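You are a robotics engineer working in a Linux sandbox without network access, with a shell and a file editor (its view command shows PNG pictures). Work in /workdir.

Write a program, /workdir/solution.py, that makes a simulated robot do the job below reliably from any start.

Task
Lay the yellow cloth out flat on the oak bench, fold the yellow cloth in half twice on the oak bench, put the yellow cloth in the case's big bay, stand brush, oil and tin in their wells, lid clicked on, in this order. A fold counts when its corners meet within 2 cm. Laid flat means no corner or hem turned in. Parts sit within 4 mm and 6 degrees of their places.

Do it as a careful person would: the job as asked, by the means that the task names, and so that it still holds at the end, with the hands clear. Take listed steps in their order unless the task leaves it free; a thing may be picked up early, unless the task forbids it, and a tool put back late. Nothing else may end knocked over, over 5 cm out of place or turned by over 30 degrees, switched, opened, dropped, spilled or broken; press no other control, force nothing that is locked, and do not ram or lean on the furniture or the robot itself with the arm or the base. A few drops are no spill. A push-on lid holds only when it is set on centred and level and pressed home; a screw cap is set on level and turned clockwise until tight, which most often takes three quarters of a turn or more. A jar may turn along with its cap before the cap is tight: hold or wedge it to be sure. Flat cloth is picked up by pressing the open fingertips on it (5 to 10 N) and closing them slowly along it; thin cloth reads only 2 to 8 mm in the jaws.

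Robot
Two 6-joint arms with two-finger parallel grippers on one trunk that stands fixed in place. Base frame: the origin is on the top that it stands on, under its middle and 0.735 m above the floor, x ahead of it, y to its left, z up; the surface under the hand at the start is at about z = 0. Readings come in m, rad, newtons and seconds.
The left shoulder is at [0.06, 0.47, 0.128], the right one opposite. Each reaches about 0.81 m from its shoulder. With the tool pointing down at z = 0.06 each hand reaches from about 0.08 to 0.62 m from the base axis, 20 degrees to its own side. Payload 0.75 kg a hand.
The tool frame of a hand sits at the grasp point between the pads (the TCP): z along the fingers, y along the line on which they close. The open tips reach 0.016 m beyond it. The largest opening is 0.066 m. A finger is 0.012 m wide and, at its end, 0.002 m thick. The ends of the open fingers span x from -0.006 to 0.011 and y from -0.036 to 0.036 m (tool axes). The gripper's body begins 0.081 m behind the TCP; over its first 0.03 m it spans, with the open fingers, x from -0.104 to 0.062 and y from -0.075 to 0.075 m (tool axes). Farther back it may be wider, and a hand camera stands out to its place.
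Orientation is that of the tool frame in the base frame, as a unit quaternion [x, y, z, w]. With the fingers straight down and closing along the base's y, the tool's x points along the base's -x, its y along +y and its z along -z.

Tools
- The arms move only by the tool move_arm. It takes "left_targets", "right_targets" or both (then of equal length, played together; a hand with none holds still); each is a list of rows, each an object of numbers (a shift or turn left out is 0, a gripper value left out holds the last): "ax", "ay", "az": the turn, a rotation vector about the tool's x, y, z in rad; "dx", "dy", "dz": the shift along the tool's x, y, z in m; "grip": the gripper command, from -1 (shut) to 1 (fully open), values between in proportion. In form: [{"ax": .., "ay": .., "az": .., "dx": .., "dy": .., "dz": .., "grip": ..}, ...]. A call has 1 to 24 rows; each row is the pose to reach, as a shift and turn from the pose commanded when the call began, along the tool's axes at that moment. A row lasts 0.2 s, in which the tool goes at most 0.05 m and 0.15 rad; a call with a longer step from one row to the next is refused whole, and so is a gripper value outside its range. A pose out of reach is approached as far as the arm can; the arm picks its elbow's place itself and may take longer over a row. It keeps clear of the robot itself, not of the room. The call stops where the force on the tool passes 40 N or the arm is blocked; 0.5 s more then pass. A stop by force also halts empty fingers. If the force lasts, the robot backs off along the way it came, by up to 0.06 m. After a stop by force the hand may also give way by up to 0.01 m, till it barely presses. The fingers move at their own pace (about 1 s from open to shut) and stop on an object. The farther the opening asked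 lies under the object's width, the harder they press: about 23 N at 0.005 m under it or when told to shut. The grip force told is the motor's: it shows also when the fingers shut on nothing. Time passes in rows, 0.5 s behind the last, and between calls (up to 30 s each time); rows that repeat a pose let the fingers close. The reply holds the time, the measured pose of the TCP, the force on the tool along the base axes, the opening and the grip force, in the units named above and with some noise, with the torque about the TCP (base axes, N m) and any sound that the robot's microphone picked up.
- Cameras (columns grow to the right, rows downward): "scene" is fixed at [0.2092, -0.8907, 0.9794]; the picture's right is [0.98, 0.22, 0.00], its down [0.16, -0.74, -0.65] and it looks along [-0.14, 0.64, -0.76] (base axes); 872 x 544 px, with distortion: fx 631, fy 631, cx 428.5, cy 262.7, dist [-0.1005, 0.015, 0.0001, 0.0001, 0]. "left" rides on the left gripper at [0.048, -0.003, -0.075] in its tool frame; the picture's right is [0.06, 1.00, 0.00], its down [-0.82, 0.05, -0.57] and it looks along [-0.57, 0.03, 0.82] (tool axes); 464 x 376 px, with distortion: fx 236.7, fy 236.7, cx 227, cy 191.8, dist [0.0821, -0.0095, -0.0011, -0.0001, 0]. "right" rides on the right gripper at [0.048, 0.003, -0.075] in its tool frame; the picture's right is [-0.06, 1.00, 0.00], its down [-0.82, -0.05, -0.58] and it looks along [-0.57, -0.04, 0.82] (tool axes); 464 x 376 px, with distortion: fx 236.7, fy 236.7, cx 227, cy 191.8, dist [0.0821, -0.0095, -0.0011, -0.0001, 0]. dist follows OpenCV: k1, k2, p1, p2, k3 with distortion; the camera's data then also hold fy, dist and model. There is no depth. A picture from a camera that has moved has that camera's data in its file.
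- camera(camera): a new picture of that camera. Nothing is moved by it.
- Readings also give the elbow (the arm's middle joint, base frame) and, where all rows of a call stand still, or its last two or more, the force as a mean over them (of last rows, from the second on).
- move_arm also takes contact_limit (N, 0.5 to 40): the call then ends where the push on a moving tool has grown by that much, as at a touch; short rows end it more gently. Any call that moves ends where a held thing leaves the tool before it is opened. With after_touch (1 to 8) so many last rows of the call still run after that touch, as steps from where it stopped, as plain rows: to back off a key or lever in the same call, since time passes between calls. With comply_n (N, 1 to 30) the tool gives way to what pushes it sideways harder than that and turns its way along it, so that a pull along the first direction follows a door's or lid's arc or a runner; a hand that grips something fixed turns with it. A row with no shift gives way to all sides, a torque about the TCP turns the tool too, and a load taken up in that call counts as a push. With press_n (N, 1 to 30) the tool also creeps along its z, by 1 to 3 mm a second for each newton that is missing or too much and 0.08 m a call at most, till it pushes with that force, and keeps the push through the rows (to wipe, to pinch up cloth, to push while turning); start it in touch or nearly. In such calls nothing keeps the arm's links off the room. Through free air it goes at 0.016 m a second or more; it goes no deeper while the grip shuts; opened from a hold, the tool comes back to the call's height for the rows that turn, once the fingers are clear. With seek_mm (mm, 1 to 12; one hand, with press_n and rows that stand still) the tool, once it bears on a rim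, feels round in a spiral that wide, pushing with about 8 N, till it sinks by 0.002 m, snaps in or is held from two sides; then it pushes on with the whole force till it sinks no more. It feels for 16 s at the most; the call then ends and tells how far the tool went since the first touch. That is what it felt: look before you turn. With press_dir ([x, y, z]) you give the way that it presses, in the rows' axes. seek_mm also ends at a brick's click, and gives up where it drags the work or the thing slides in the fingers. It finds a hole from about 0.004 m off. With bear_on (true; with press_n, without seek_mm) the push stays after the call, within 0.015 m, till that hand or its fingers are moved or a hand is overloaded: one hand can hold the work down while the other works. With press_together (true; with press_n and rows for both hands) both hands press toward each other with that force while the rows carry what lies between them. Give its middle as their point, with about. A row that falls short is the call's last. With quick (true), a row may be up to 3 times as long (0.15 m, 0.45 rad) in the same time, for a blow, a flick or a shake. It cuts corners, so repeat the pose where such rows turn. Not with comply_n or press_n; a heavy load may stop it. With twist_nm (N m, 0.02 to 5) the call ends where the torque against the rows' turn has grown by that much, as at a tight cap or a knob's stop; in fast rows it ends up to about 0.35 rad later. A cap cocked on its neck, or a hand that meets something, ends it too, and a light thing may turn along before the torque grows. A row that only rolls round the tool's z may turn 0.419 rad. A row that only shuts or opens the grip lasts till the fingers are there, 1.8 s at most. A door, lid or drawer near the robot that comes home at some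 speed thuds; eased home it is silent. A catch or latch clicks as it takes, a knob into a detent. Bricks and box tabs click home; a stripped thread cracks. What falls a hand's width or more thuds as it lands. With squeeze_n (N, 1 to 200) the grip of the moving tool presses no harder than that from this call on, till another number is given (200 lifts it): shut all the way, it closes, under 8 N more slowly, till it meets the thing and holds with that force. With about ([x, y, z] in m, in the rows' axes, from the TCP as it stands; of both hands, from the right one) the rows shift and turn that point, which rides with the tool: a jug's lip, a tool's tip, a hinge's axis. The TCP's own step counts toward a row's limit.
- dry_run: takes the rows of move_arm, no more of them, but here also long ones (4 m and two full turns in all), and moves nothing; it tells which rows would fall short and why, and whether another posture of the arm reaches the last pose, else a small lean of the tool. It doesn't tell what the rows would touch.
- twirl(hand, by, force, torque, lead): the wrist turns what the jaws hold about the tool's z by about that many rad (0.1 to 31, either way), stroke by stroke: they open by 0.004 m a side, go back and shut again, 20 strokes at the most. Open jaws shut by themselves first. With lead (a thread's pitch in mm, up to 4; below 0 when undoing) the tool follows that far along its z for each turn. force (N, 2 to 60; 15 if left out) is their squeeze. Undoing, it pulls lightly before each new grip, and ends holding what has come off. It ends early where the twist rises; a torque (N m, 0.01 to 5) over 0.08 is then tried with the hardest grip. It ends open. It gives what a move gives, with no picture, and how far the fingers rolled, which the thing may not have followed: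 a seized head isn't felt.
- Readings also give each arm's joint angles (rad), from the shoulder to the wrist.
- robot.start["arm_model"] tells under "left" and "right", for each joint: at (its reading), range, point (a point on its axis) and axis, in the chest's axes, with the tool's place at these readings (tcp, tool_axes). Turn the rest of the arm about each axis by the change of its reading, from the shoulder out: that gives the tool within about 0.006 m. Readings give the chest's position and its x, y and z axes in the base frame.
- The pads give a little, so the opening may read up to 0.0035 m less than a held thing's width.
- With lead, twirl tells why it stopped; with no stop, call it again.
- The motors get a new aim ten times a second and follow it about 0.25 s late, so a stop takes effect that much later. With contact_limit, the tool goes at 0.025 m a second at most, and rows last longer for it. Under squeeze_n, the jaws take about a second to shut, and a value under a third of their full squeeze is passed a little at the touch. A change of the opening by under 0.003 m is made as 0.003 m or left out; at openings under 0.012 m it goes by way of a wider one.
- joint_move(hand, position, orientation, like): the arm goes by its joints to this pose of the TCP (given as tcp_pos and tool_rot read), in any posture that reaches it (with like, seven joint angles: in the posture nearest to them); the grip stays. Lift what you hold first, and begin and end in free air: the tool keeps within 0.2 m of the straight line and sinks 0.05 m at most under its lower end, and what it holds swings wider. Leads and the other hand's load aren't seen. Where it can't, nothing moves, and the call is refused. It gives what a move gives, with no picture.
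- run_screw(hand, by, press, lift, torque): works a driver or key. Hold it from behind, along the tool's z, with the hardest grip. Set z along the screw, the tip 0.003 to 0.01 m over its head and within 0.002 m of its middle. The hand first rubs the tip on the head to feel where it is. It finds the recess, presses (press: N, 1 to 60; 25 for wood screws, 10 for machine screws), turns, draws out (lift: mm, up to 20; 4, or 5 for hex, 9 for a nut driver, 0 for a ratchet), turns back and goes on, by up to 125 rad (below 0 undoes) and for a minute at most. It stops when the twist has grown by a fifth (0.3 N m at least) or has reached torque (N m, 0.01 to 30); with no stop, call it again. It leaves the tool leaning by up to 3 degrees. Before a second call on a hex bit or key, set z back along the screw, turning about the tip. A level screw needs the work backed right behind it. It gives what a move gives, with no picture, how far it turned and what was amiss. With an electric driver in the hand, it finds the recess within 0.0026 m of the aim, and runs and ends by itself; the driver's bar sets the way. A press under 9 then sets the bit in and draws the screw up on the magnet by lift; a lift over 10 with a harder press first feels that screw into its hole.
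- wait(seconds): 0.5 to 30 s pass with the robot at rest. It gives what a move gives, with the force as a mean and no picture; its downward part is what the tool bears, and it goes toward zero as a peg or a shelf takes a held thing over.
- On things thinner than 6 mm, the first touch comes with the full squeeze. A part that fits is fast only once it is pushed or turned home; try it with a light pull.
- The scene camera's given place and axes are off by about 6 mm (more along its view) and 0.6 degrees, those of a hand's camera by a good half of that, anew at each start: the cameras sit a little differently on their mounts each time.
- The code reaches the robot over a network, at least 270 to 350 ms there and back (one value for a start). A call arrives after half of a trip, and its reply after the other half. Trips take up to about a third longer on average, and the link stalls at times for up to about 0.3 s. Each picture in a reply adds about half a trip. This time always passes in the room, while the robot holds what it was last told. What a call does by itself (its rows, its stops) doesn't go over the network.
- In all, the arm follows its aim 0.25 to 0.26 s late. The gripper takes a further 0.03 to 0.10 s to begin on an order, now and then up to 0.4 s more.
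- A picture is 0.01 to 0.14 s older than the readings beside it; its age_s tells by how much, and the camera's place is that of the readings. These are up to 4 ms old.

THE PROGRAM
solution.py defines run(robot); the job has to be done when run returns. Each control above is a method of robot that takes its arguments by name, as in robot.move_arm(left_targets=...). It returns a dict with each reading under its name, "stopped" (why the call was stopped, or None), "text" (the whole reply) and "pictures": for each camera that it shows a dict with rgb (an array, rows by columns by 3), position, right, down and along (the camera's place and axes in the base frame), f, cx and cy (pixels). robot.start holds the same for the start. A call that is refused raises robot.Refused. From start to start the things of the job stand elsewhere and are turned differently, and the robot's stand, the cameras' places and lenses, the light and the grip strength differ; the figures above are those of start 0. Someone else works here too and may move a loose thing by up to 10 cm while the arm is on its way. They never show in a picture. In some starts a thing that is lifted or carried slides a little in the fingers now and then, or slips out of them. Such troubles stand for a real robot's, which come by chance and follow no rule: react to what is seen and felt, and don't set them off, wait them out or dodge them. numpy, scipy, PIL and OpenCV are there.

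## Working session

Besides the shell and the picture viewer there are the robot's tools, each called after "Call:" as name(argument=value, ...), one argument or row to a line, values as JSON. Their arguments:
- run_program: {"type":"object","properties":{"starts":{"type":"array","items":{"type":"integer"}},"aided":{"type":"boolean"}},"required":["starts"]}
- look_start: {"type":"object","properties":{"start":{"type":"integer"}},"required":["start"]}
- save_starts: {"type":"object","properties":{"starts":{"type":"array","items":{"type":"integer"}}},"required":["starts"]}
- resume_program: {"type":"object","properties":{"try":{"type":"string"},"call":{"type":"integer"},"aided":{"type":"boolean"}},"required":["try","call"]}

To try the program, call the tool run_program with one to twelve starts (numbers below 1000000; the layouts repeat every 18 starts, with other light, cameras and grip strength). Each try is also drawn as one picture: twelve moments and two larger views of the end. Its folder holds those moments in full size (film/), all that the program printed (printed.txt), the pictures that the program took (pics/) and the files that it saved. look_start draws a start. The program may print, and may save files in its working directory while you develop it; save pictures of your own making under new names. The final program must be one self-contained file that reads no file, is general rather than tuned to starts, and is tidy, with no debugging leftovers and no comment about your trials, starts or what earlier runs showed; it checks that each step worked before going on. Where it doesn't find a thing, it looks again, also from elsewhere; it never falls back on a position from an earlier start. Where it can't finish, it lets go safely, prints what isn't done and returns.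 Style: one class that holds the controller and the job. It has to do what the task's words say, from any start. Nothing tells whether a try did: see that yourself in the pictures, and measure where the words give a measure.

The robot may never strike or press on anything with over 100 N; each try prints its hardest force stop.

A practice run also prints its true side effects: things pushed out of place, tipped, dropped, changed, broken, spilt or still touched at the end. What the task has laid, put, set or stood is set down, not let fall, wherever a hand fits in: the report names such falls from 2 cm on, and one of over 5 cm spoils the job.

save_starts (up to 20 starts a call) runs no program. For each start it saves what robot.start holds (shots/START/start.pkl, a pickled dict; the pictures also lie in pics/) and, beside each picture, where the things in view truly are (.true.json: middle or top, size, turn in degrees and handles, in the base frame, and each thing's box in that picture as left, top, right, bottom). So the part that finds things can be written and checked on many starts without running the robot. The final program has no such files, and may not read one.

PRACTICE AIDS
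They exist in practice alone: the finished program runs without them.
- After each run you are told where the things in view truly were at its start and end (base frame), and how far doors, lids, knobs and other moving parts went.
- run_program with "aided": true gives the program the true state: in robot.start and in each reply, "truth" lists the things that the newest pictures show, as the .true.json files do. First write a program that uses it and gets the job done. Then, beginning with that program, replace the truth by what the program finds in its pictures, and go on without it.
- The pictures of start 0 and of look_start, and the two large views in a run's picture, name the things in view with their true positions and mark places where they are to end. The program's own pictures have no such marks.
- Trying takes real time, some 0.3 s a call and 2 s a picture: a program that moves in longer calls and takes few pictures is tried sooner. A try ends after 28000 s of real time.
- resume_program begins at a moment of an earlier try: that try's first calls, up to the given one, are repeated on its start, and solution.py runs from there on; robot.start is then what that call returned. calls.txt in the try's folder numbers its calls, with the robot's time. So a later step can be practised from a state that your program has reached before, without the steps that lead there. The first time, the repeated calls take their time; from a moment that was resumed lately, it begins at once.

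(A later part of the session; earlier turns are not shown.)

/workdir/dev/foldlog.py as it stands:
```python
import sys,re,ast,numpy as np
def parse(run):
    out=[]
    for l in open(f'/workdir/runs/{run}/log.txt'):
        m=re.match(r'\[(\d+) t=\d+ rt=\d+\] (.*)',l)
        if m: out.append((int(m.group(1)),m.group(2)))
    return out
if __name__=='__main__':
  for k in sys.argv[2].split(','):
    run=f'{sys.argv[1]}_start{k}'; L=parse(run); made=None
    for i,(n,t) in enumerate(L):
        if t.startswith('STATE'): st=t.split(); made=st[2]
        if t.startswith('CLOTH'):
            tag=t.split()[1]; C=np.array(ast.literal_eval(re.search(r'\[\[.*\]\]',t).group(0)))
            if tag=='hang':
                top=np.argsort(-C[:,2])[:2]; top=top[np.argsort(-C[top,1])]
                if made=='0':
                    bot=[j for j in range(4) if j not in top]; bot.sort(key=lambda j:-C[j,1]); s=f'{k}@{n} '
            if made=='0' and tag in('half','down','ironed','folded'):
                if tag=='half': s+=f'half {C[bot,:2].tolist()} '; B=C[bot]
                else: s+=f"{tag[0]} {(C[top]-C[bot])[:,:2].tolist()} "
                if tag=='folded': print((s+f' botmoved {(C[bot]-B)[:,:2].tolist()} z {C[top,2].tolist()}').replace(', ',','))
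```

Call:
run_program(
  starts=[1,3,5,6,7,8,9,11,12,15,16,17],
  aided=true,
)

```text
start 1: the program ran to its end; ended at 1117 s after 606 calls; force stops 0; side effects: none; picture: runs/076_start1/film.png
truly, at the start (base frame, m): yellow cloth middle [0.249, 0.031, 0.011], its own corners [[0.173, 0.045, 0.001], [0.193, -0.045, 0.001], [0.315, -0.023, 0.004], [0.277, 0.191, 0.001]], 33% lying open; oak bench top [0.225, 0.035, 0.0], turned -90.0 degrees; case's big bay top [0.287, -0.29, 0.005], turned -90.0 degrees; small wax tin middle [0.006, 0.218, 0.013], turned -139.0 degrees; small oil bottle middle [0.153, 0.14, 0.04], turned -56.0 degrees; round polish brush middle [0.242, 0.228, 0.032], turned -42.0 degrees; small wax tin lid middle [0.231, 0.431, 0.006], turned 65.0 degrees; small carton of corners middle [0.59, -0.481, 0.025], turned -86.0 degrees; small carton of zip pulls middle [0.59, -0.403, 0.029], turned -90.0 degrees; small carton of sliders middle [0.59, -0.325, 0.033], turned -93.0 degrees; care case middle [0.24, -0.29, 0.016], turned -90.0 degrees; small carton of toggles middle [0.59, 0.331, 0.025], turned -85.0 degrees; small carton of clasps middle [0.59, 0.409, 0.029], turned -93.0 degrees; small carton of strap ends middle [0.59, 0.487, 0.033], turned -91.0 degrees
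truly, at the end (base frame, m): yellow cloth middle [0.299, 0.04, 0.001], its own corners [[0.452, -0.115, 0.001], [0.415, 0.162, 0.002], [0.138, 0.193, 0.006], [0.151, -0.101, 0.001]], 96% lying open; oak bench top [0.225, 0.035, 0.0], turned -90.0 degrees; case's big bay top [0.286, -0.289, 0.005], turned -90.0 degrees; small oil bottle middle [0.128, -0.294, 0.045], turned -45.0 degrees; round polish brush middle [0.128, -0.356, 0.037], turned -76.0 degrees; small wax tin lid middle [0.128, -0.222, 0.026], turned -21.0 degrees; small carton of strap ends middle [0.59, 0.487, 0.033], turned -91.0 degrees; small carton of clasps middle [0.59, 0.409, 0.029], turned -93.0 degrees; small carton of corners middle [0.59, -0.481, 0.025], turned -86.0 degrees; small carton of key rings middle [0.59, 0.565, 0.025], turned -86.0 degrees; small carton of toggles middle [0.59, 0.331, 0.025], turned -85.0 degrees; small carton of zip pulls middle [0.59, -0.403, 0.029], turned -90.0 degrees; small carton of sliders middle [0.59, -0.325, 0.033], turned -93.0 degrees; care case middle [0.239, -0.289, 0.016], turned -90.0 degrees

start 3: the program ran to its end; ended at 1848 s after 1088 calls; force stops 1, the hardest at 41 N; side effects: none; picture: runs/076_start3/film.png
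truly, at the start (base frame, m): yellow cloth middle [0.19, 0.047, 0.019], its own corners [[0.139, 0.078, 0.001], [0.138, -0.014, 0.001], [0.257, 0.028, 0.001], [0.238, 0.2, 0.001]], 28% lying open; oak bench top [0.225, 0.035, 0.0], turned -90.0 degrees; case's big bay top [0.287, -0.29, 0.005], turned -90.0 degrees; small wax tin middle [0.013, 0.24, 0.013], turned -141.0 degrees; small oil bottle middle [0.24, 0.362, 0.04], turned -108.0 degrees; round polish brush middle [0.26, 0.246, 0.032], turned 51.0 degrees; small wax tin lid middle [0.233, 0.436, 0.006], turned -157.0 degrees; small carton of corners middle [0.59, -0.481, 0.025], turned -86.0 degrees; small carton of zip pulls middle [0.59, -0.403, 0.029], turned -90.0 degrees; small carton of sliders middle [0.59, -0.325, 0.033], turned -93.0 degrees; care case middle [0.24, -0.29, 0.016], turned -90.0 degrees; small carton of toggles middle [0.59, 0.331, 0.025], turned -85.0 degrees; small carton of clasps middle [0.59, 0.409, 0.029], turned -93.0 degrees; small carton of strap ends middle [0.59, 0.487, 0.033], turned -91.0 degrees; small carton of key rings middle [0.59, 0.565, 0.025], turned -86.0 degrees
truly, at the end (base frame, m): yellow cloth middle [0.333, -0.188, 0.022], its own corners [[0.404, -0.099, 0.008], [0.323, -0.116, 0.001], [0.263, -0.327, 0.006], [0.37, -0.139, 0.006]], 30% lying open; oak bench top [0.225, 0.035, 0.0], turned -90.0 degrees; case's big bay top [0.299, -0.24, 0.005], turned -78.0 degrees; small wax tin middle [0.327, 0.497, 0.013], turned -46.0 degrees; small oil bottle middle [0.146, -0.276, 0.045], turned -160.0 degrees; round polish brush middle [0.157, -0.338, 0.037], turned 3.0 degrees; small wax tin lid middle [0.233, 0.436, 0.006], turned -157.0 degrees; small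 carton of strap ends middle [0.59, 0.487, 0.033], turned -91.0 degrees; small carton of clasps middle [0.59, 0.409, 0.029], turned -93.0 degrees; small carton of key rings middle [0.59, 0.565, 0.025], turned -86.0 degrees; small carton of corners middle [0.59, -0.481, 0.025], turned -86.0 degrees; small carton of toggles middle [0.59, 0.331, 0.025], turned -85.0 degrees; small carton of zip pulls middle [0.59, -0.403, 0.029], turned -90.0 degrees; small carton of sliders middle [0.59, -0.325, 0.033], turned -93.0 degrees; care case middle [0.253, -0.25, 0.016], turned -78.0 degrees
Stopped: time. Not packed: tin, lid.

start 5: the program ran to its end; ended at 1321 s after 693 calls; force stops 0; side effects: none; picture: runs/076_start5/film.png
truly, at the start (base frame, m): yellow cloth middle [0.269, 0.05, 0.014], its own corners [[0.238, 0.076, 0.001], [0.211, -0.003, 0.001], [0.359, 0.028, 0.001], [0.29, 0.2, 0.002]], 33% lying open; case's big bay top [0.287, -0.29, 0.005], turned -90.0 degrees; small wax tin middle [0.04, 0.143, 0.013], turned -170.0 degrees; small oil bottle middle [0.092, 0.254, 0.04], turned -79.0 degrees; round polish brush middle [0.123, 0.165, 0.032], turned 13.0 degrees; small wax tin lid middle [0.352, 0.395, 0.006], turned 38.0 degrees; small carton of corners middle [0.59, -0.481, 0.025], turned -86.0 degrees; small carton of zip pulls middle [0.59, -0.403, 0.029], turned -90.0 degrees; small carton of sliders middle [0.59, -0.325, 0.033], turned -93.0 degrees; small carton of toggles middle [0.59, 0.331, 0.025], turned -85.0 degrees; care case middle [0.24, -0.29, 0.016], turned -90.0 degrees; small carton of clasps middle [0.59, 0.409, 0.029], turned -93.0 degrees; small carton of strap ends middle [0.59, 0.487, 0.033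], turned -91.0 degrees
truly, at the end (base frame, m): yellow cloth middle [0.284, -0.276, 0.008], its own corners [[0.212, -0.205, 0.007], [0.214, -0.179, 0.006], [0.201, -0.211, 0.011], [0.214, -0.207, 0.006]], 28% lying open; oak bench top [0.225, 0.035, 0.0], turned -90.0 degrees; round polish brush middle [0.128, -0.357, 0.037], turned 7.0 degrees; small wax tin lid middle [0.129, -0.222, 0.026], turned -44.0 degrees; small carton of strap ends middle [0.59, 0.487, 0.033], turned -91.0 degrees; small carton of clasps middle [0.59, 0.409, 0.029], turned -93.0 degrees; small carton of corners middle [0.59, -0.481, 0.025], turned -86.0 degrees; small carton of key rings middle [0.59, 0.565, 0.025], turned -86.0 degrees; small carton of toggles middle [0.59, 0.331, 0.025], turned -85.0 degrees; small carton of zip pulls middle [0.59, -0.403, 0.029], turned -90.0 degrees; small carton of sliders middle [0.59, -0.325, 0.033], turned -93.0 degrees; care case middle [0.24, -0.29, 0.016], turned -90.0 degrees

start 6: the program ran to its end; ended at 1481 s after 802 calls; force stops 0; side effects: none; picture: runs/076_start6/film.png
truly, at the start (base frame, m): yellow cloth middle [0.309, 0.033, 0.013], its own corners [[0.282, 0.065, 0.001], [0.224, -0.008, 0.001], [0.347, -0.029, 0.001], [0.393, 0.16, 0.001]], 32% lying open; oak bench top [0.225, 0.035, 0.0], turned -90.0 degrees; small wax tin middle [0.09, 0.083, 0.013], turned -143.0 degrees; small oil bottle middle [0.367, 0.392, 0.04], turned -118.0 degrees; round polish brush middle [0.249, 0.447, 0.032], turned -102.0 degrees; small wax tin lid middle [0.169, 0.206, 0.006], turned -66.0 degrees; small carton of corners middle [0.59, -0.481, 0.025], turned -86.0 degrees; small carton of zip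 pulls middle [0.59, -0.403, 0.029], turned -90.0 degrees; small carton of sliders middle [0.59, -0.325, 0.033], turned -93.0 degrees; small carton of toggles middle [0.59, 0.331, 0.025], turned -85.0 degrees; care case middle [0.24, -0.29, 0.016], turned -90.0 degrees; small carton of clasps middle [0.59, 0.409, 0.029], turned -93.0 degrees; small carton of strap ends middle [0.59, 0.487, 0.033], turned -91.0 degrees
truly, at the end (base frame, m): yellow cloth middle [0.28, -0.284, 0.008], its own corners [[0.2, -0.213, 0.006], [0.203, -0.211, 0.01], [0.201, -0.209, 0.012], [0.204, -0.217, 0.012]], 25% lying open; oak bench top [0.225, 0.035, 0.0], turned -90.0 degrees; case's big bay top [0.287, -0.29, 0.005], turned -90.0 degrees; small wax tin middle [0.129, -0.224, 0.018], turned -58.0 degrees; small oil bottle middle [0.128, -0.294, 0.045], turned -165.0 degrees; round polish brush middle [0.128, -0.357, 0.037], turned 178.0 degrees; small wax tin lid middle [0.129, -0.224, 0.026], turned 149.0 degrees; small carton of strap ends middle [0.59, 0.487, 0.033], turned -91.0 degrees; small carton of clasps middle [0.59, 0.409, 0.029], turned -93.0 degrees; small carton of key rings middle [0.59, 0.565, 0.025], turned -86.0 degrees; small carton of corners middle [0.59, -0.481, 0.025], turned -86.0 degrees; small carton of toggles middle [0.59, 0.331, 0.025], turned -85.0 degrees; small carton of zip pulls middle [0.59, -0.403, 0.029], turned -90.0 degrees; small carton of sliders middle [0.59, -0.325, 0.033], turned -93.0 degrees; care case middle [0.24, -0.29, 0.016], turned -90.0 degrees

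start 7: the program ran to its end; ended at 1270 s after 687 calls; force stops 0; side effects: none; picture: runs/076_start7/film.png
truly, at the start (base frame, m): yellow cloth middle [0.212, 0.015, 0.014], its own corners [[0.174, 0.025, 0.001], [0.156, -0.068, 0.001], [0.34, -0.016, 0.001], [0.203, 0.177, 0.001]], 37% lying open; oak bench top [0.225, 0.035, 0.0], turned -90.0 degrees; case's big bay top [0.287, -0.29, 0.005], turned -90.0 degrees; small wax tin middle [0.245, 0.31, 0.013], turned -106.0 degrees; small oil bottle middle [0.242, 0.413, 0.04], turned 41.0 degrees; round polish brush middle [0.06, 0.328, 0.032], turned -37.0 degrees; small wax tin lid middle [0.359, 0.243, 0.006], turned 74.0 degrees; small carton of corners middle [0.59, -0.481, 0.025], turned -86.0 degrees; small carton of zip pulls middle [0.59, -0.403, 0.029], turned -90.0 degrees; small carton of sliders middle [0.59, -0.325, 0.033], turned -93.0 degrees; care case middle [0.24, -0.29, 0.016], turned -90.0 degrees; small carton of toggles middle [0.59, 0.331, 0.025], turned -85.0 degrees
truly, at the end (base frame, m): yellow cloth middle [0.287, -0.294, 0.008], its own corners [[0.186, -0.24, 0.007], [0.24, -0.206, 0.006], [0.23, -0.212, 0.011], [0.201, -0.221, 0.013]], 29% lying open; oak bench top [0.225, 0.035, 0.0], turned -90.0 degrees; case's big bay top [0.287, -0.289, 0.005], turned -90.0 degrees; small oil bottle middle [0.129, -0.293, 0.045], turned -3.0 degrees; round polish brush middle [0.128, -0.356, 0.037], turned -33.0 degrees; small wax tin lid middle [0.128, -0.222, 0.028], turned 6.0 degrees; small carton of strap ends middle [0.59, 0.487, 0.033], turned -91.0 degrees; small carton of clasps middle [0.59, 0.409, 0.029], turned -93.0 degrees; small carton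 of key rings middle [0.59, 0.565, 0.025], turned -86.0 degrees; small carton of corners middle [0.59, -0.481, 0.025], turned -86.0 degrees; small carton of toggles middle [0.59, 0.331, 0.025], turned -85.0 degrees; small carton of zip pulls middle [0.59, -0.403, 0.029], turned -90.0 degrees; small carton of sliders middle [0.59, -0.325, 0.033], turned -93.0 degrees; care case middle [0.24, -0.289, 0.016], turned -90.0 degrees

start 8: the program ran to its end; ended at 1145 s after 614 calls; force stops 0; side effects: none; picture: runs/076_start8/film.png
truly, at the start (base frame, m): yellow cloth middle [0.224, 0.049, 0.014], its own corners [[0.177, 0.051, 0.001], [0.182, -0.042, 0.001], [0.294, 0.039, 0.001], [0.223, 0.197, 0.033]], 34% lying open; case's big bay top [0.287, -0.29, 0.005], turned -90.0 degrees; small wax tin middle [0.216, 0.214, 0.013], turned 43.0 degrees; small oil bottle middle [0.116, 0.186, 0.04], turned 18.0 degrees; round polish brush middle [0.38, 0.422, 0.032], turned -7.0 degrees; small wax tin lid middle [0.303, 0.369, 0.006], turned -85.0 degrees; small carton of toggles middle [0.59, 0.331, 0.025], turned -85.0 degrees; small carton of clasps middle [0.59, 0.409, 0.029], turned -93.0 degrees; small carton of corners middle [0.59, -0.481, 0.025], turned -86.0 degrees; small carton of zip pulls middle [0.59, -0.403, 0.029], turned -90.0 degrees; small carton of strap ends middle [0.59, 0.487, 0.033], turned -91.0 degrees; small carton of sliders middle [0.59, -0.325, 0.033], turned -93.0 degrees; care case middle [0.24, -0.29, 0.016], turned -90.0 degrees; small carton of key rings middle [0.59, 0.565, 0.025], turned -86.0 degrees
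truly, at the end (base frame, m): yellow cloth middle [0.269, -0.285, 0.008], its own corners [[0.194, -0.208, 0.006], [0.195, -0.208, 0.008], [0.183, -0.217, 0.013], [0.186, -0.238, 0.019]], 26% lying open; oak bench top [0.225, 0.035, 0.0], turned -90.0 degrees; case's big bay top [0.288, -0.288, 0.005], turned -90.0 degrees; small oil bottle middle [0.129, -0.292, 0.045], turned 36.0 degrees; round polish brush middle [0.128, -0.355, 0.037], turned -81.0 degrees; small wax tin lid middle [0.13, -0.22, 0.026], turned -159.0 degrees; small carton of strap ends middle [0.59, 0.487, 0.033], turned -91.0 degrees; small carton of clasps middle [0.59, 0.409, 0.029], turned -93.0 degrees; small carton of key rings middle [0.59, 0.565, 0.025], turned -86.0 degrees; small carton of corners middle [0.59, -0.481, 0.025], turned -86.0 degrees; small carton of toggles middle [0.59, 0.331, 0.025], turned -85.0 degrees; small carton of zip pulls middle [0.59, -0.403, 0.029], turned -90.0 degrees; small carton of sliders middle [0.59, -0.325, 0.033], turned -93.0 degrees; care case middle [0.241, -0.288, 0.016], turned -90.0 degrees

start 9: the program ran to its end; ended at 1438 s after 780 calls; force stops 0; side effects: none; picture: runs/076_start9/film.png
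truly, at the start (base frame, m): yellow cloth middle [0.219, 0.029, 0.017], its own corners [[0.166, 0.058, 0.001], [0.142, -0.066, 0.007], [0.296, -0.007, 0.001], [0.281, 0.181, 0.001]], 37% lying open; oak bench top [0.225, 0.035, 0.0], turned -90.0 degrees; case's big bay top [0.287, -0.29, 0.005], turned -90.0 degrees; small wax tin middle [0.379, 0.227, 0.013], turned -161.0 degrees; small oil bottle middle [0.161, 0.368, 0.04], turned 134.0 degrees; round polish brush middle [0.117, 0.259, 0.032], turned 60.0 degrees; small wax tin lid middle [0.209, 0.193, 0.006], turned -87.0 degrees; small carton of corners middle [0.59, -0.481, 0.025], turned -86.0 degrees; small carton of zip pulls middle [0.59, -0.403, 0.029], turned -90.0 degrees; small carton of sliders middle [0.59, -0.325, 0.033], turned -93.0 degrees; care case middle [0.24, -0.29, 0.016], turned -90.0 degrees; small carton of toggles middle [0.59, 0.331, 0.025], turned -85.0 degrees
truly, at the end (base frame, m): yellow cloth middle [0.276, -0.285, 0.007], its own corners [[0.196, -0.224, 0.008], [0.205, -0.204, 0.006], [0.206, -0.203, 0.009], [0.2, -0.212, 0.016]], 26% lying open; oak bench top [0.225, 0.035, 0.0], turned -90.0 degrees; case's big bay top [0.285, -0.291, 0.005], turned -90.0 degrees; small wax tin middle [0.126, -0.225, 0.018], turned 138.0 degrees; small oil bottle middle [0.126, -0.295, 0.045], turned 122.0 degrees; round polish brush middle [0.126, -0.359, 0.037], turned 49.0 degrees; small wax tin lid middle [0.126, -0.225, 0.028], turned -13.0 degrees; small carton of strap ends middle [0.59, 0.487, 0.033], turned -91.0 degrees; small carton of clasps middle [0.59, 0.409, 0.029], turned -93.0 degrees; small carton of key rings middle [0.59, 0.565, 0.025], turned -86.0 degrees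; small carton of corners middle [0.59, -0.481, 0.025], turned -86.0 degrees; small carton of toggles middle [0.59, 0.331, 0.025], turned -85.0 degrees; small carton of zip pulls middle [0.59, -0.403, 0.029], turned -90.0 degrees; small carton of sliders middle [0.59, -0.325, 0.033], turned -93.0 degrees; care case middle [0.238, -0.291, 0.016], turned -90.0 degrees

start 11: the program ran to its end; ended at 1205 s after 648 calls; force stops 0; side effects: none; picture: runs/076_start11/film.png
truly, at the start (base frame, m): yellow cloth middle [0.262, 0.014, 0.014], its own corners [[0.227, 0.037, 0.001], [0.194, -0.055, 0.001], [0.356, -0.072, 0.001], [0.321, 0.162, 0.001]], 34% lying open; oak bench top [0.225, 0.035, 0.0], turned -90.0 degrees; case's big bay top [0.287, -0.29, 0.005], turned -90.0 degrees; small wax tin middle [0.248, 0.258, 0.013], turned -9.0 degrees; small oil bottle middle [0.001, 0.182, 0.04], turned 151.0 degrees; round polish brush middle [0.134, 0.104, 0.032], turned 6.0 degrees; small wax tin lid middle [0.45, 0.129, 0.006], turned -77.0 degrees; small carton of corners middle [0.59, -0.481, 0.025], turned -86.0 degrees; small carton of zip pulls middle [0.59, -0.403, 0.029], turned -90.0 degrees; small carton of sliders middle [0.59, -0.325, 0.033], turned -93.0 degrees; care case middle [0.24, -0.29, 0.016], turned -90.0 degrees; small carton of toggles middle [0.59, 0.331, 0.025], turned -85.0 degrees; small carton of clasps middle [0.59, 0.409, 0.029], turned -93.0 degrees
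truly, at the end (base frame, m): yellow cloth middle [0.16, -0.116, 0.012], its own corners [[0.357, -0.166, 0.003], [0.216, 0.01, 0.001], [-0.046, -0.073, 0.009], [0.086, -0.163, 0.001]], 59% lying open; oak bench top [0.225, 0.035, 0.0], turned -90.0 degrees; case's big bay top [0.288, -0.29, 0.005], turned -90.0 degrees; small wax tin middle [0.13, -0.222, 0.018], turned -57.0 degrees; small oil bottle middle [0.129, -0.294, 0.045], turned -169.0 degrees; round polish brush middle [0.129, -0.357, 0.037], turned -1.0 degrees; small wax tin lid middle [0.13, -0.222, 0.026], turned -60.0 degrees; small carton of strap ends middle [0.59, 0.487, 0.033], turned -91.0 degrees; small carton of clasps middle [0.59, 0.409, 0.029], turned -93.0 degrees; small carton of key rings middle [0.59, 0.565, 0.025], turned -86.0 degrees; small carton of corners middle [0.59, -0.481, 0.025], turned -86.0 degrees; small carton of toggles middle [0.59, 0.331, 0.025], turned -85.0 degrees; small carton of zip pulls middle [0.59, -0.403, 0.029], turned -90.0 degrees; small carton of sliders middle [0.59, -0.325, 0.033], turned -93.0 degrees; care case middle [0.241, -0.29, 0.016], turned -90.0 degrees

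start 12: the program ran to its end; ended at 1471 s after 910 calls; force stops 1, the hardest at 53 N; side effects: none; picture: runs/076_start12/film.png
truly, at the start (base frame, m): yellow cloth middle [0.286, 0.046, 0.013], its own corners [[0.247, 0.059, 0.001], [0.229, -0.032, 0.001], [0.37, -0.006, 0.001], [0.307, 0.205, 0.001]], 35% lying open; oak bench top [0.225, 0.035, 0.0], turned -90.0 degrees; case's big bay top [0.287, -0.29, 0.005], turned -90.0 degrees; small wax tin middle [0.012, 0.25, 0.013], turned 136.0 degrees; small oil bottle middle [0.212, 0.328, 0.04], turned 148.0 degrees; round polish brush middle [0.36, 0.214, 0.032], turned 44.0 degrees; small wax tin lid middle [0.218, 0.407, 0.006], turned -63.0 degrees; small carton of corners middle [0.59, -0.481, 0.025], turned -86.0 degrees; small carton of zip pulls middle [0.59, -0.403, 0.029], turned -90.0 degrees; small carton of sliders middle [0.59, -0.325, 0.033], turned -93.0 degrees; care case middle [0.24, -0.29, 0.016], turned -90.0 degrees; small carton of toggles middle [0.59, 0.331, 0.025], turned -85.0 degrees
truly, at the end (base frame, m): yellow cloth middle [0.359, 0.064, 0.002], its own corners [[0.207, 0.218, 0.002], [0.502, 0.21, 0.001], [0.5, -0.09, 0.001], [0.228, -0.065, 0.001]], 95% lying open; oak bench top [0.225, 0.035, 0.0], turned -90.0 degrees; case's big bay top [0.287, -0.29, 0.005], turned -90.0 degrees; small wax tin middle [0.37, 0.502, 0.013], turned -93.0 degrees; small oil bottle middle [0.269, 0.503, 0.04], turned -162.0 degrees; round polish brush middle [0.248, -0.011, 0.033], turned -5.0 degrees; small wax tin lid middle [0.218, 0.407, 0.006], turned -63.0 degrees; small carton of key rings middle [0.59, 0.565, 0.025], turned -86.0 degrees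; small carton of corners middle [0.59, -0.481, 0.025], turned -86.0 degrees; small carton of toggles middle [0.59, 0.331, 0.025], turned -85.0 degrees; small carton of zip pulls middle [0.59, -0.403, 0.029], turned -90.0 degrees; small carton of sliders middle [0.59, -0.325, 0.033], turned -93.0 degrees; care case middle [0.24, -0.29, 0.016], turned -90.0 degrees
Stopped: the brush could not be put in its place. Not packed: brush, oil, tin, lid.

start 15: the program ran to its end; ended at 1581 s after 986 calls; force stops 0; side effects: none; picture: runs/076_start15/film.png
truly, at the start (base frame, m): yellow cloth middle [0.221, 0.058, 0.013], its own corners [[0.186, 0.065, 0.001], [0.171, -0.03, 0.001], [0.294, -0.008, 0.001], [0.244, 0.217, 0.001]], 34% lying open; oak bench top [0.225, 0.035, 0.0], turned -90.0 degrees; case's big bay top [0.287, -0.29, 0.005], turned -90.0 degrees; small wax tin middle [0.024, 0.211, 0.013], turned -126.0 degrees; small oil bottle middle [0.14, 0.307, 0.04], turned 14.0 degrees; round polish brush middle [0.306, 0.376, 0.032], turned -52.0 degrees; small wax tin lid middle [0.407, 0.239, 0.006], turned 48.0 degrees; small carton of corners middle [0.59, -0.481, 0.025], turned -86.0 degrees; small carton of zip pulls middle [0.59, -0.403, 0.029], turned -90.0 degrees; small carton of toggles middle [0.59, 0.331, 0.025], turned -85.0 degrees; small carton of sliders middle [0.59, -0.325, 0.033], turned -93.0 degrees; small carton of clasps middle [0.59, 0.409, 0.029], turned -93.0 degrees; small carton of strap ends middle [0.59, 0.487, 0.033], turned -91.0 degrees; care case middle [0.24, -0.29, 0.016], turned -90.0 degrees; small carton of key rings middle [0.59, 0.565, 0.025], turned -86.0 degrees
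truly, at the end (base frame, m): yellow cloth middle [0.275, -0.293, 0.008], its own corners [[0.179, -0.226, 0.017], [0.214, -0.235, 0.006], [0.206, -0.239, 0.006], [0.184, -0.216, 0.007]], 29% lying open; oak bench top [0.225, 0.035, 0.0], turned -90.0 degrees; case's big bay top [0.286, -0.29, 0.005], turned -90.0 degrees; small oil bottle middle [0.127, -0.295, 0.045], turned 126.0 degrees; round polish brush middle [0.127, -0.358, 0.037], turned -115.0 degrees; small wax tin lid middle [0.127, -0.224, 0.026], turned 108.0 degrees; small carton of strap ends middle [0.59, 0.487, 0.033], turned -91.0 degrees; small carton of clasps middle [0.59, 0.409, 0.029], turned -93.0 degrees; small carton of key rings middle [0.59, 0.565, 0.025], turned -86.0 degrees; small carton of corners middle [0.59, -0.481, 0.025], turned -86.0 degrees; small carton of toggles middle [0.59, 0.331, 0.025], turned -85.0 degrees; small carton of zip pulls middle [0.59, -0.403, 0.029], turned -90.0 degrees; small carton of sliders middle [0.59, -0.325, 0.033], turned -93.0 degrees; care case middle [0.239, -0.29, 0.016], turned -90.0 degrees

start 16: the program ran to its end; ended at 1440 s after 751 calls; force stops 0; side effects: none; picture: runs/076_start16/film.png
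truly, at the start (base frame, m): yellow cloth middle [0.207, 0.034, 0.018], its own corners [[0.17, 0.054, 0.001], [0.142, -0.036, 0.001], [0.284, -0.022, 0.001], [0.258, 0.148, 0.001]], 29% lying open; oak bench top [0.225, 0.035, 0.0], turned -90.0 degrees; case's big bay top [0.287, -0.29, 0.005], turned -90.0 degrees; small wax tin middle [0.412, 0.4, 0.013], turned 70.0 degrees; small oil bottle middle [0.214, 0.296, 0.04], turned 73.0 degrees; round polish brush middle [0.236, 0.213, 0.032], turned -108.0 degrees; small wax tin lid middle [0.378, 0.292, 0.006], turned 43.0 degrees; small carton of corners middle [0.59, -0.481, 0.025], turned -86.0 degrees; small carton of zip pulls middle [0.59, -0.403, 0.029], turned -90.0 degrees; small carton of sliders middle [0.59, -0.325, 0.033], turned -93.0 degrees; care case middle [0.24, -0.29, 0.016], turned -90.0 degrees; small carton of toggles middle [0.59, 0.331, 0.025], turned -85.0 degrees; small carton of clasps middle [0.59, 0.409, 0.029], turned -93.0 degrees
truly, at the end (base frame, m): yellow cloth middle [0.204, -0.085, 0.008], its own corners [[0.052, -0.033, 0.001], [0.283, 0.025, 0.011], [0.346, -0.126, 0.001], [0.168, -0.12, 0.013]], 39% lying open; oak bench top [0.225, 0.035, 0.0], turned -90.0 degrees; case's big bay top [0.287, -0.288, 0.005], turned -90.0 degrees; small oil bottle middle [0.128, -0.292, 0.045], turned 58.0 degrees; round polish brush middle [0.129, -0.357, 0.037], turned -137.0 degrees; small wax tin lid middle [0.188, -0.03, 0.03], turned -58.0 degrees; small carton of strap ends middle [0.59, 0.487, 0.033], turned -91.0 degrees; small carton of clasps middle [0.59, 0.409, 0.029], turned -93.0 degrees; small carton of key rings middle [0.59, 0.565, 0.025], turned -86.0 degrees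; small carton of corners middle [0.59, -0.481, 0.025], turned -86.0 degrees; small carton of toggles middle [0.59, 0.331, 0.025], turned -85.0 degrees; small carton of zip pulls middle [0.59, -0.403, 0.029], turned -90.0 degrees; small carton of sliders middle [0.59, -0.325, 0.033], turned -93.0 degrees; care case middle [0.24, -0.288, 0.016], turned -90.0 degrees
Stopped: the lid was not found standing on the bench. Not packed: lid.

start 17: the program ran to its end; ended at 1266 s after 670 calls; force stops 0; side effects: none; picture: runs/076_start17/film.png
truly, at the start (base frame, m): yellow cloth middle [0.214, 0.026, 0.017], its own corners [[0.172, 0.055, 0.001], [0.147, -0.029, 0.001], [0.288, 0.006, 0.001], [0.263, 0.172, 0.001]], 31% lying open; oak bench top [0.225, 0.035, 0.0], turned -90.0 degrees; case's big bay top [0.287, -0.29, 0.005], turned -90.0 degrees; small wax tin middle [0.193, 0.395, 0.013], turned -166.0 degrees; small oil bottle middle [0.345, 0.344, 0.04], turned -14.0 degrees; round polish brush middle [0.406, 0.202, 0.032], turned 122.0 degrees; small wax tin lid middle [0.09, 0.212, 0.006], turned -169.0 degrees; small carton of corners middle [0.59, -0.481, 0.025], turned -86.0 degrees; small carton of zip pulls middle [0.59, -0.403, 0.029], turned -90.0 degrees; small carton of sliders middle [0.59, -0.325, 0.033], turned -93.0 degrees; care case middle [0.24, -0.29, 0.016], turned -90.0 degrees; small carton of toggles middle [0.59, 0.331, 0.025], turned -85.0 degrees; small carton of clasps middle [0.59, 0.409, 0.029], turned -93.0 degrees
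truly, at the end (base frame, m): yellow cloth middle [0.278, -0.283, 0.008], its own corners [[0.197, -0.22, 0.016], [0.206, -0.206, 0.009], [0.204, -0.204, 0.01], [0.203, -0.206, 0.01]], 26% lying open; oak bench top [0.225, 0.035, 0.0], turned -90.0 degrees; case's big bay top [0.287, -0.29, 0.005], turned -90.0 degrees; small oil bottle middle [0.128, -0.293, 0.045], turned -53.0 degrees; round polish brush middle [0.128, -0.357, 0.037], turned 74.0 degrees; small wax tin lid middle [0.128, -0.224, 0.026], turned 172.0 degrees; small carton of strap ends middle [0.59, 0.487, 0.033], turned -91.0 degrees; small carton of clasps middle [0.59, 0.409, 0.029], turned -93.0 degrees; small carton of key rings middle [0.59, 0.565, 0.025], turned -86.0 degrees; small carton of corners middle [0.59, -0.481, 0.025], turned -86.0 degrees; small carton of toggles middle [0.59, 0.331, 0.025], turned -85.0 degrees; small carton of zip pulls middle [0.59, -0.403, 0.029], turned -90.0 degrees; small carton of sliders middle [0.59, -0.325, 0.033], turned -93.0 degrees; care case middle [0.24, -0.29, 0.016], turned -90.0 degrees
```

```bash
cd /workdir/dev; python3 ev.py 076 2>&1 | tail -80; wc -l parts/*.py 2>/dev/null || ls
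```

```text
1 |@87 33 |@118 92 b[13,41,40,3] |@155 97 b[8,3,36,5] str1/1 |@179 97 b[1,33,6,8] str1/1 |@198 96 b[2,33,7,8] |@233 99 b[5,5,30,6] str1/1 |@256 97 b[5,1,34,7] str1/1 |@279 96 b[5,1,35,7] UNFINISHED time
3 |@70 28 |@99 54 miss |@141 81 |@181 85 |@222 95 b[18,22,5,7] str1/2 |@243 94 b[2,23,5,5] str0/1 |@277 97 S0 b[9,16,4,5] str1/1 |@300 96 S0 b[6,1,4,7] F:[11,27] |@339 48 slid:[13,26] |@352 49 S1 F:45 |@388 28 S2 slid:51 |@407 23 S2 str1/1 >49 |@426 26 raised:43 in:241 bay:[52,216] |@460 30 IN BAY False
5 |@80 33 |@118 47 |@149 69 |@183 72 |@214 75 |@250 96 S0 b[2,5,3,15] str1/1 |@272 97 S0 b[2,5,5,1] F:[10,8] |@311 50 S1 slid:[11,5] |@327 51 S1 F:74 |@361 25 S2 slid:93 |@380 26 S2 str1/1 >31 |@397 27 S2 raised:31 in:34 bay:34 |@431 28 IN BAY False
6 |@71 32 |@108 47 |@149 98 S0 b[1,5,6,6] F:[10,4] |@191 51 S1 F:16 |@227 26 S2 slid:9 |@246 27 S2 str1/1 >9 |@265 26 S2 raised:9 in:4 bay:5 |@299 25 S2 IN BAY True
7 |@84 37 |@118 46 |@151 94 b[1,5,16,15] str2/2 |@188 93 b[1,0,5,6] |@224 98 S0 b[2,12,3,4] str1/1 |@245 95 S0 b[3,4,2,6] F:[4,13] |@284 50 S1 slid:[5,12] |@299 50 S1 F:41 |@331 28 slid:52 |@350 28 str1/1 >62 |@367 28 raised:61 in:65 bay:66 |@401 28 IN BAY False
8 |@63 35 |@100 39 |@131 39 |@159 96 b[4,18,19,9] str2/2 |@192 96 S0 b[4,0,7,9] F:[3,4] |@235 50 S1 slid:[4,3] |@248 50 S1 F:34 |@281 27 S2 slid:21 |@299 26 S2 str1/1 >20 |@318 26 S2 raised:30 in:33 bay:32 |@352 26 S2 IN BAY True
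9 |@90 37 |@125 38 |@161 82 |@194 97 S0 b[4,2,10,6] F:[6,7] |@236 51 S1 F:22 |@269 27 S2 slid:16 |@287 27 S2 str1/1 >16 |@306 26 S2 raised:17 in:23 bay:22 |@340 26 S2 IN BAY True
11 |@126 34 |@160 88 |@198 95 b[8,8,28,5] str1/1 |@219 96 b[7,1,31,4] str1/1 |@243 97 b[7,3,30,2] |@278 97 b[4,8,3,27] str1/1 |@300 98 b[3,8,3,22] str1/1 UNFINISHED time
12 |@77 35 |@112 38 |@148 82 |@183 95 b[5,17,8,17] str2/2 |@219 95 b[1,22,12,12] str1/2 |@244 95 b[1,20,13,11] |@279 98 b[5,20,9,18] str2/2 UNFINISHED time
15 |@104 34 |@151 98 S0 b[1,2,1,3] F:[13,1] |@193 50 S1 F:53 |@230 24 slid:52 |@249 25 str1/1 >54 |@270 28 raised:51 in:38 bay:38 |@304 28 IN BAY False
16 |@88 28 |@125 45 |@161 91 b[5,2,4,15] |@198 98 b[23,3,10,3] str1/1 |@223 97 b[22,4,11,5] str2/2 |@261 96 b[21,1,5,2] |@298 99 b[3,21,10,5] str1/1 UNFINISHED time
17 |@84 31 |@124 63 |@156 79 |@193 86 |@230 98 b[7,7,21,3] str1/1 |@253 96 S0 b[2,10,10,15] F:[20,4] |@295 51 S1 slid:[20,4] |@310 50 S1 F:18 |@343 27 S2 slid:5 |@361 26 S2 str1/1 >10 |@378 26 S2 raised:10 in:17 bay:17 |@412 26 S2 IN BAY True
   300 parts/00_head.py
   333 parts/10_motion.py
   275 parts/20_calib.py
   129 parts/30_cloth_see.py
   395 parts/40_cloth_do.py
   255 parts/45_fold.py
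   146 parts/50_things_see.py
   274 parts/60_things_do.py
    33 parts/90_work.py
  2140 total
```

```bash
cd /workdir/dev; ls; cat l.sh; cat pk.py | head -60
```

```text
__pycache__
bias.py
build.py
cam.py
casefit.py
cc.py
close.py
cmp.py
crop.py
crops.py
ear.py
earstat.py
ed.py
ev.py
exp.py
exp10.py
exp2.py
exp3.py
exp4.py
exp5.py
exp6.py
exp7.py
exp8.py
exp9.py
f2.py
fake.py
fold1.py
foldlog.py
hooks.py
job.py
kin.py
kinks.py
l.sh
lg.sh
lib.py
maps.py
md.py
mont.py
moved.py
near.py
parts
parts_040
parts_051
parts_052
parts_073
parts_074
parts_075
parts_drape
parts_old1
pics.py
pk.py
prof.py
sc.py
seg.py
show.py
ss.py
stat2.py
summ.py
t1.py
t10.py
t11.py
t12.py
t13.py
t14.py
t15.py
t2.py
t20.py
t3.py
t4.py
t5.py
t6.py
t7.py
t8.py
t9.py
tagpics.py
tcol.py
tcover.py
tdet.py
tdet2.py
tgeo.py
tgeo2.py
tin.py
tin2.py
tips.py
tp2.py
tq.py
trelay.py
zoom.py
#!/bin/bash
# l.sh RUN [pattern to drop]
grep -v "stops so far.[^,]*,[^,]*$\|  pic \|CHECKPOINT" /workdir/runs/$1/log.txt | grep -v "${2:-zzzz}" | sed -E 's/ t=[0-9]+ rt=[0-9]+//; s/, /,/g; s/ +/ /g' | cut -c1-170
import sys,re,glob,numpy as np
from foldlog import parse
from ev import P,f,gap,n2
# packet corners relative to the bottom one, in stacking order
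for d in sorted(glob.glob(f'/workdir/runs/{sys.argv[1]}_start*'),key=lambda d:int(d.split('start')[1])):
    s=d.split('start')[1]; order=None; flat=None; last=None
    if len(sys.argv)>2 and s not in sys.argv[2].split(','): continue
    for n,t in parse(d.split('/')[-1]):
        if t.startswith('CLOTH half'): H=P(t); up=list(np.argsort(-H[:,2])[:2]); order=None
        if t.startswith('CLOTH taken'): taken=P(t)
        if t.startswith('CLOTH survey'): S=P(t)
        if t.startswith('CLOTH down') and gap(P(t))<200:
            L=list(np.argsort(-taken[:,1])[:2]); R=[k for k in range(4) if k not in L]
            order=sorted(R,key=lambda k:k in up)+sorted(L,key=lambda k:k not in up)
            print(s,'order',f(order),'strip R',f(S[order[1],:2]-S[order[0],:2]),'L',f(S[order[2],:2]-S[order[3],:2]))
        if order and re.match('CLOTH (down|folded|slid|after|raised|in|opened|bay) ',t):
            T=P(t)[order]; print('   ',n,t.split()[1].ljust(6),f(T[0]),f(np.c_[T[1:,:2]-T[0,:2],T[1:,2]]),gap(T))
```

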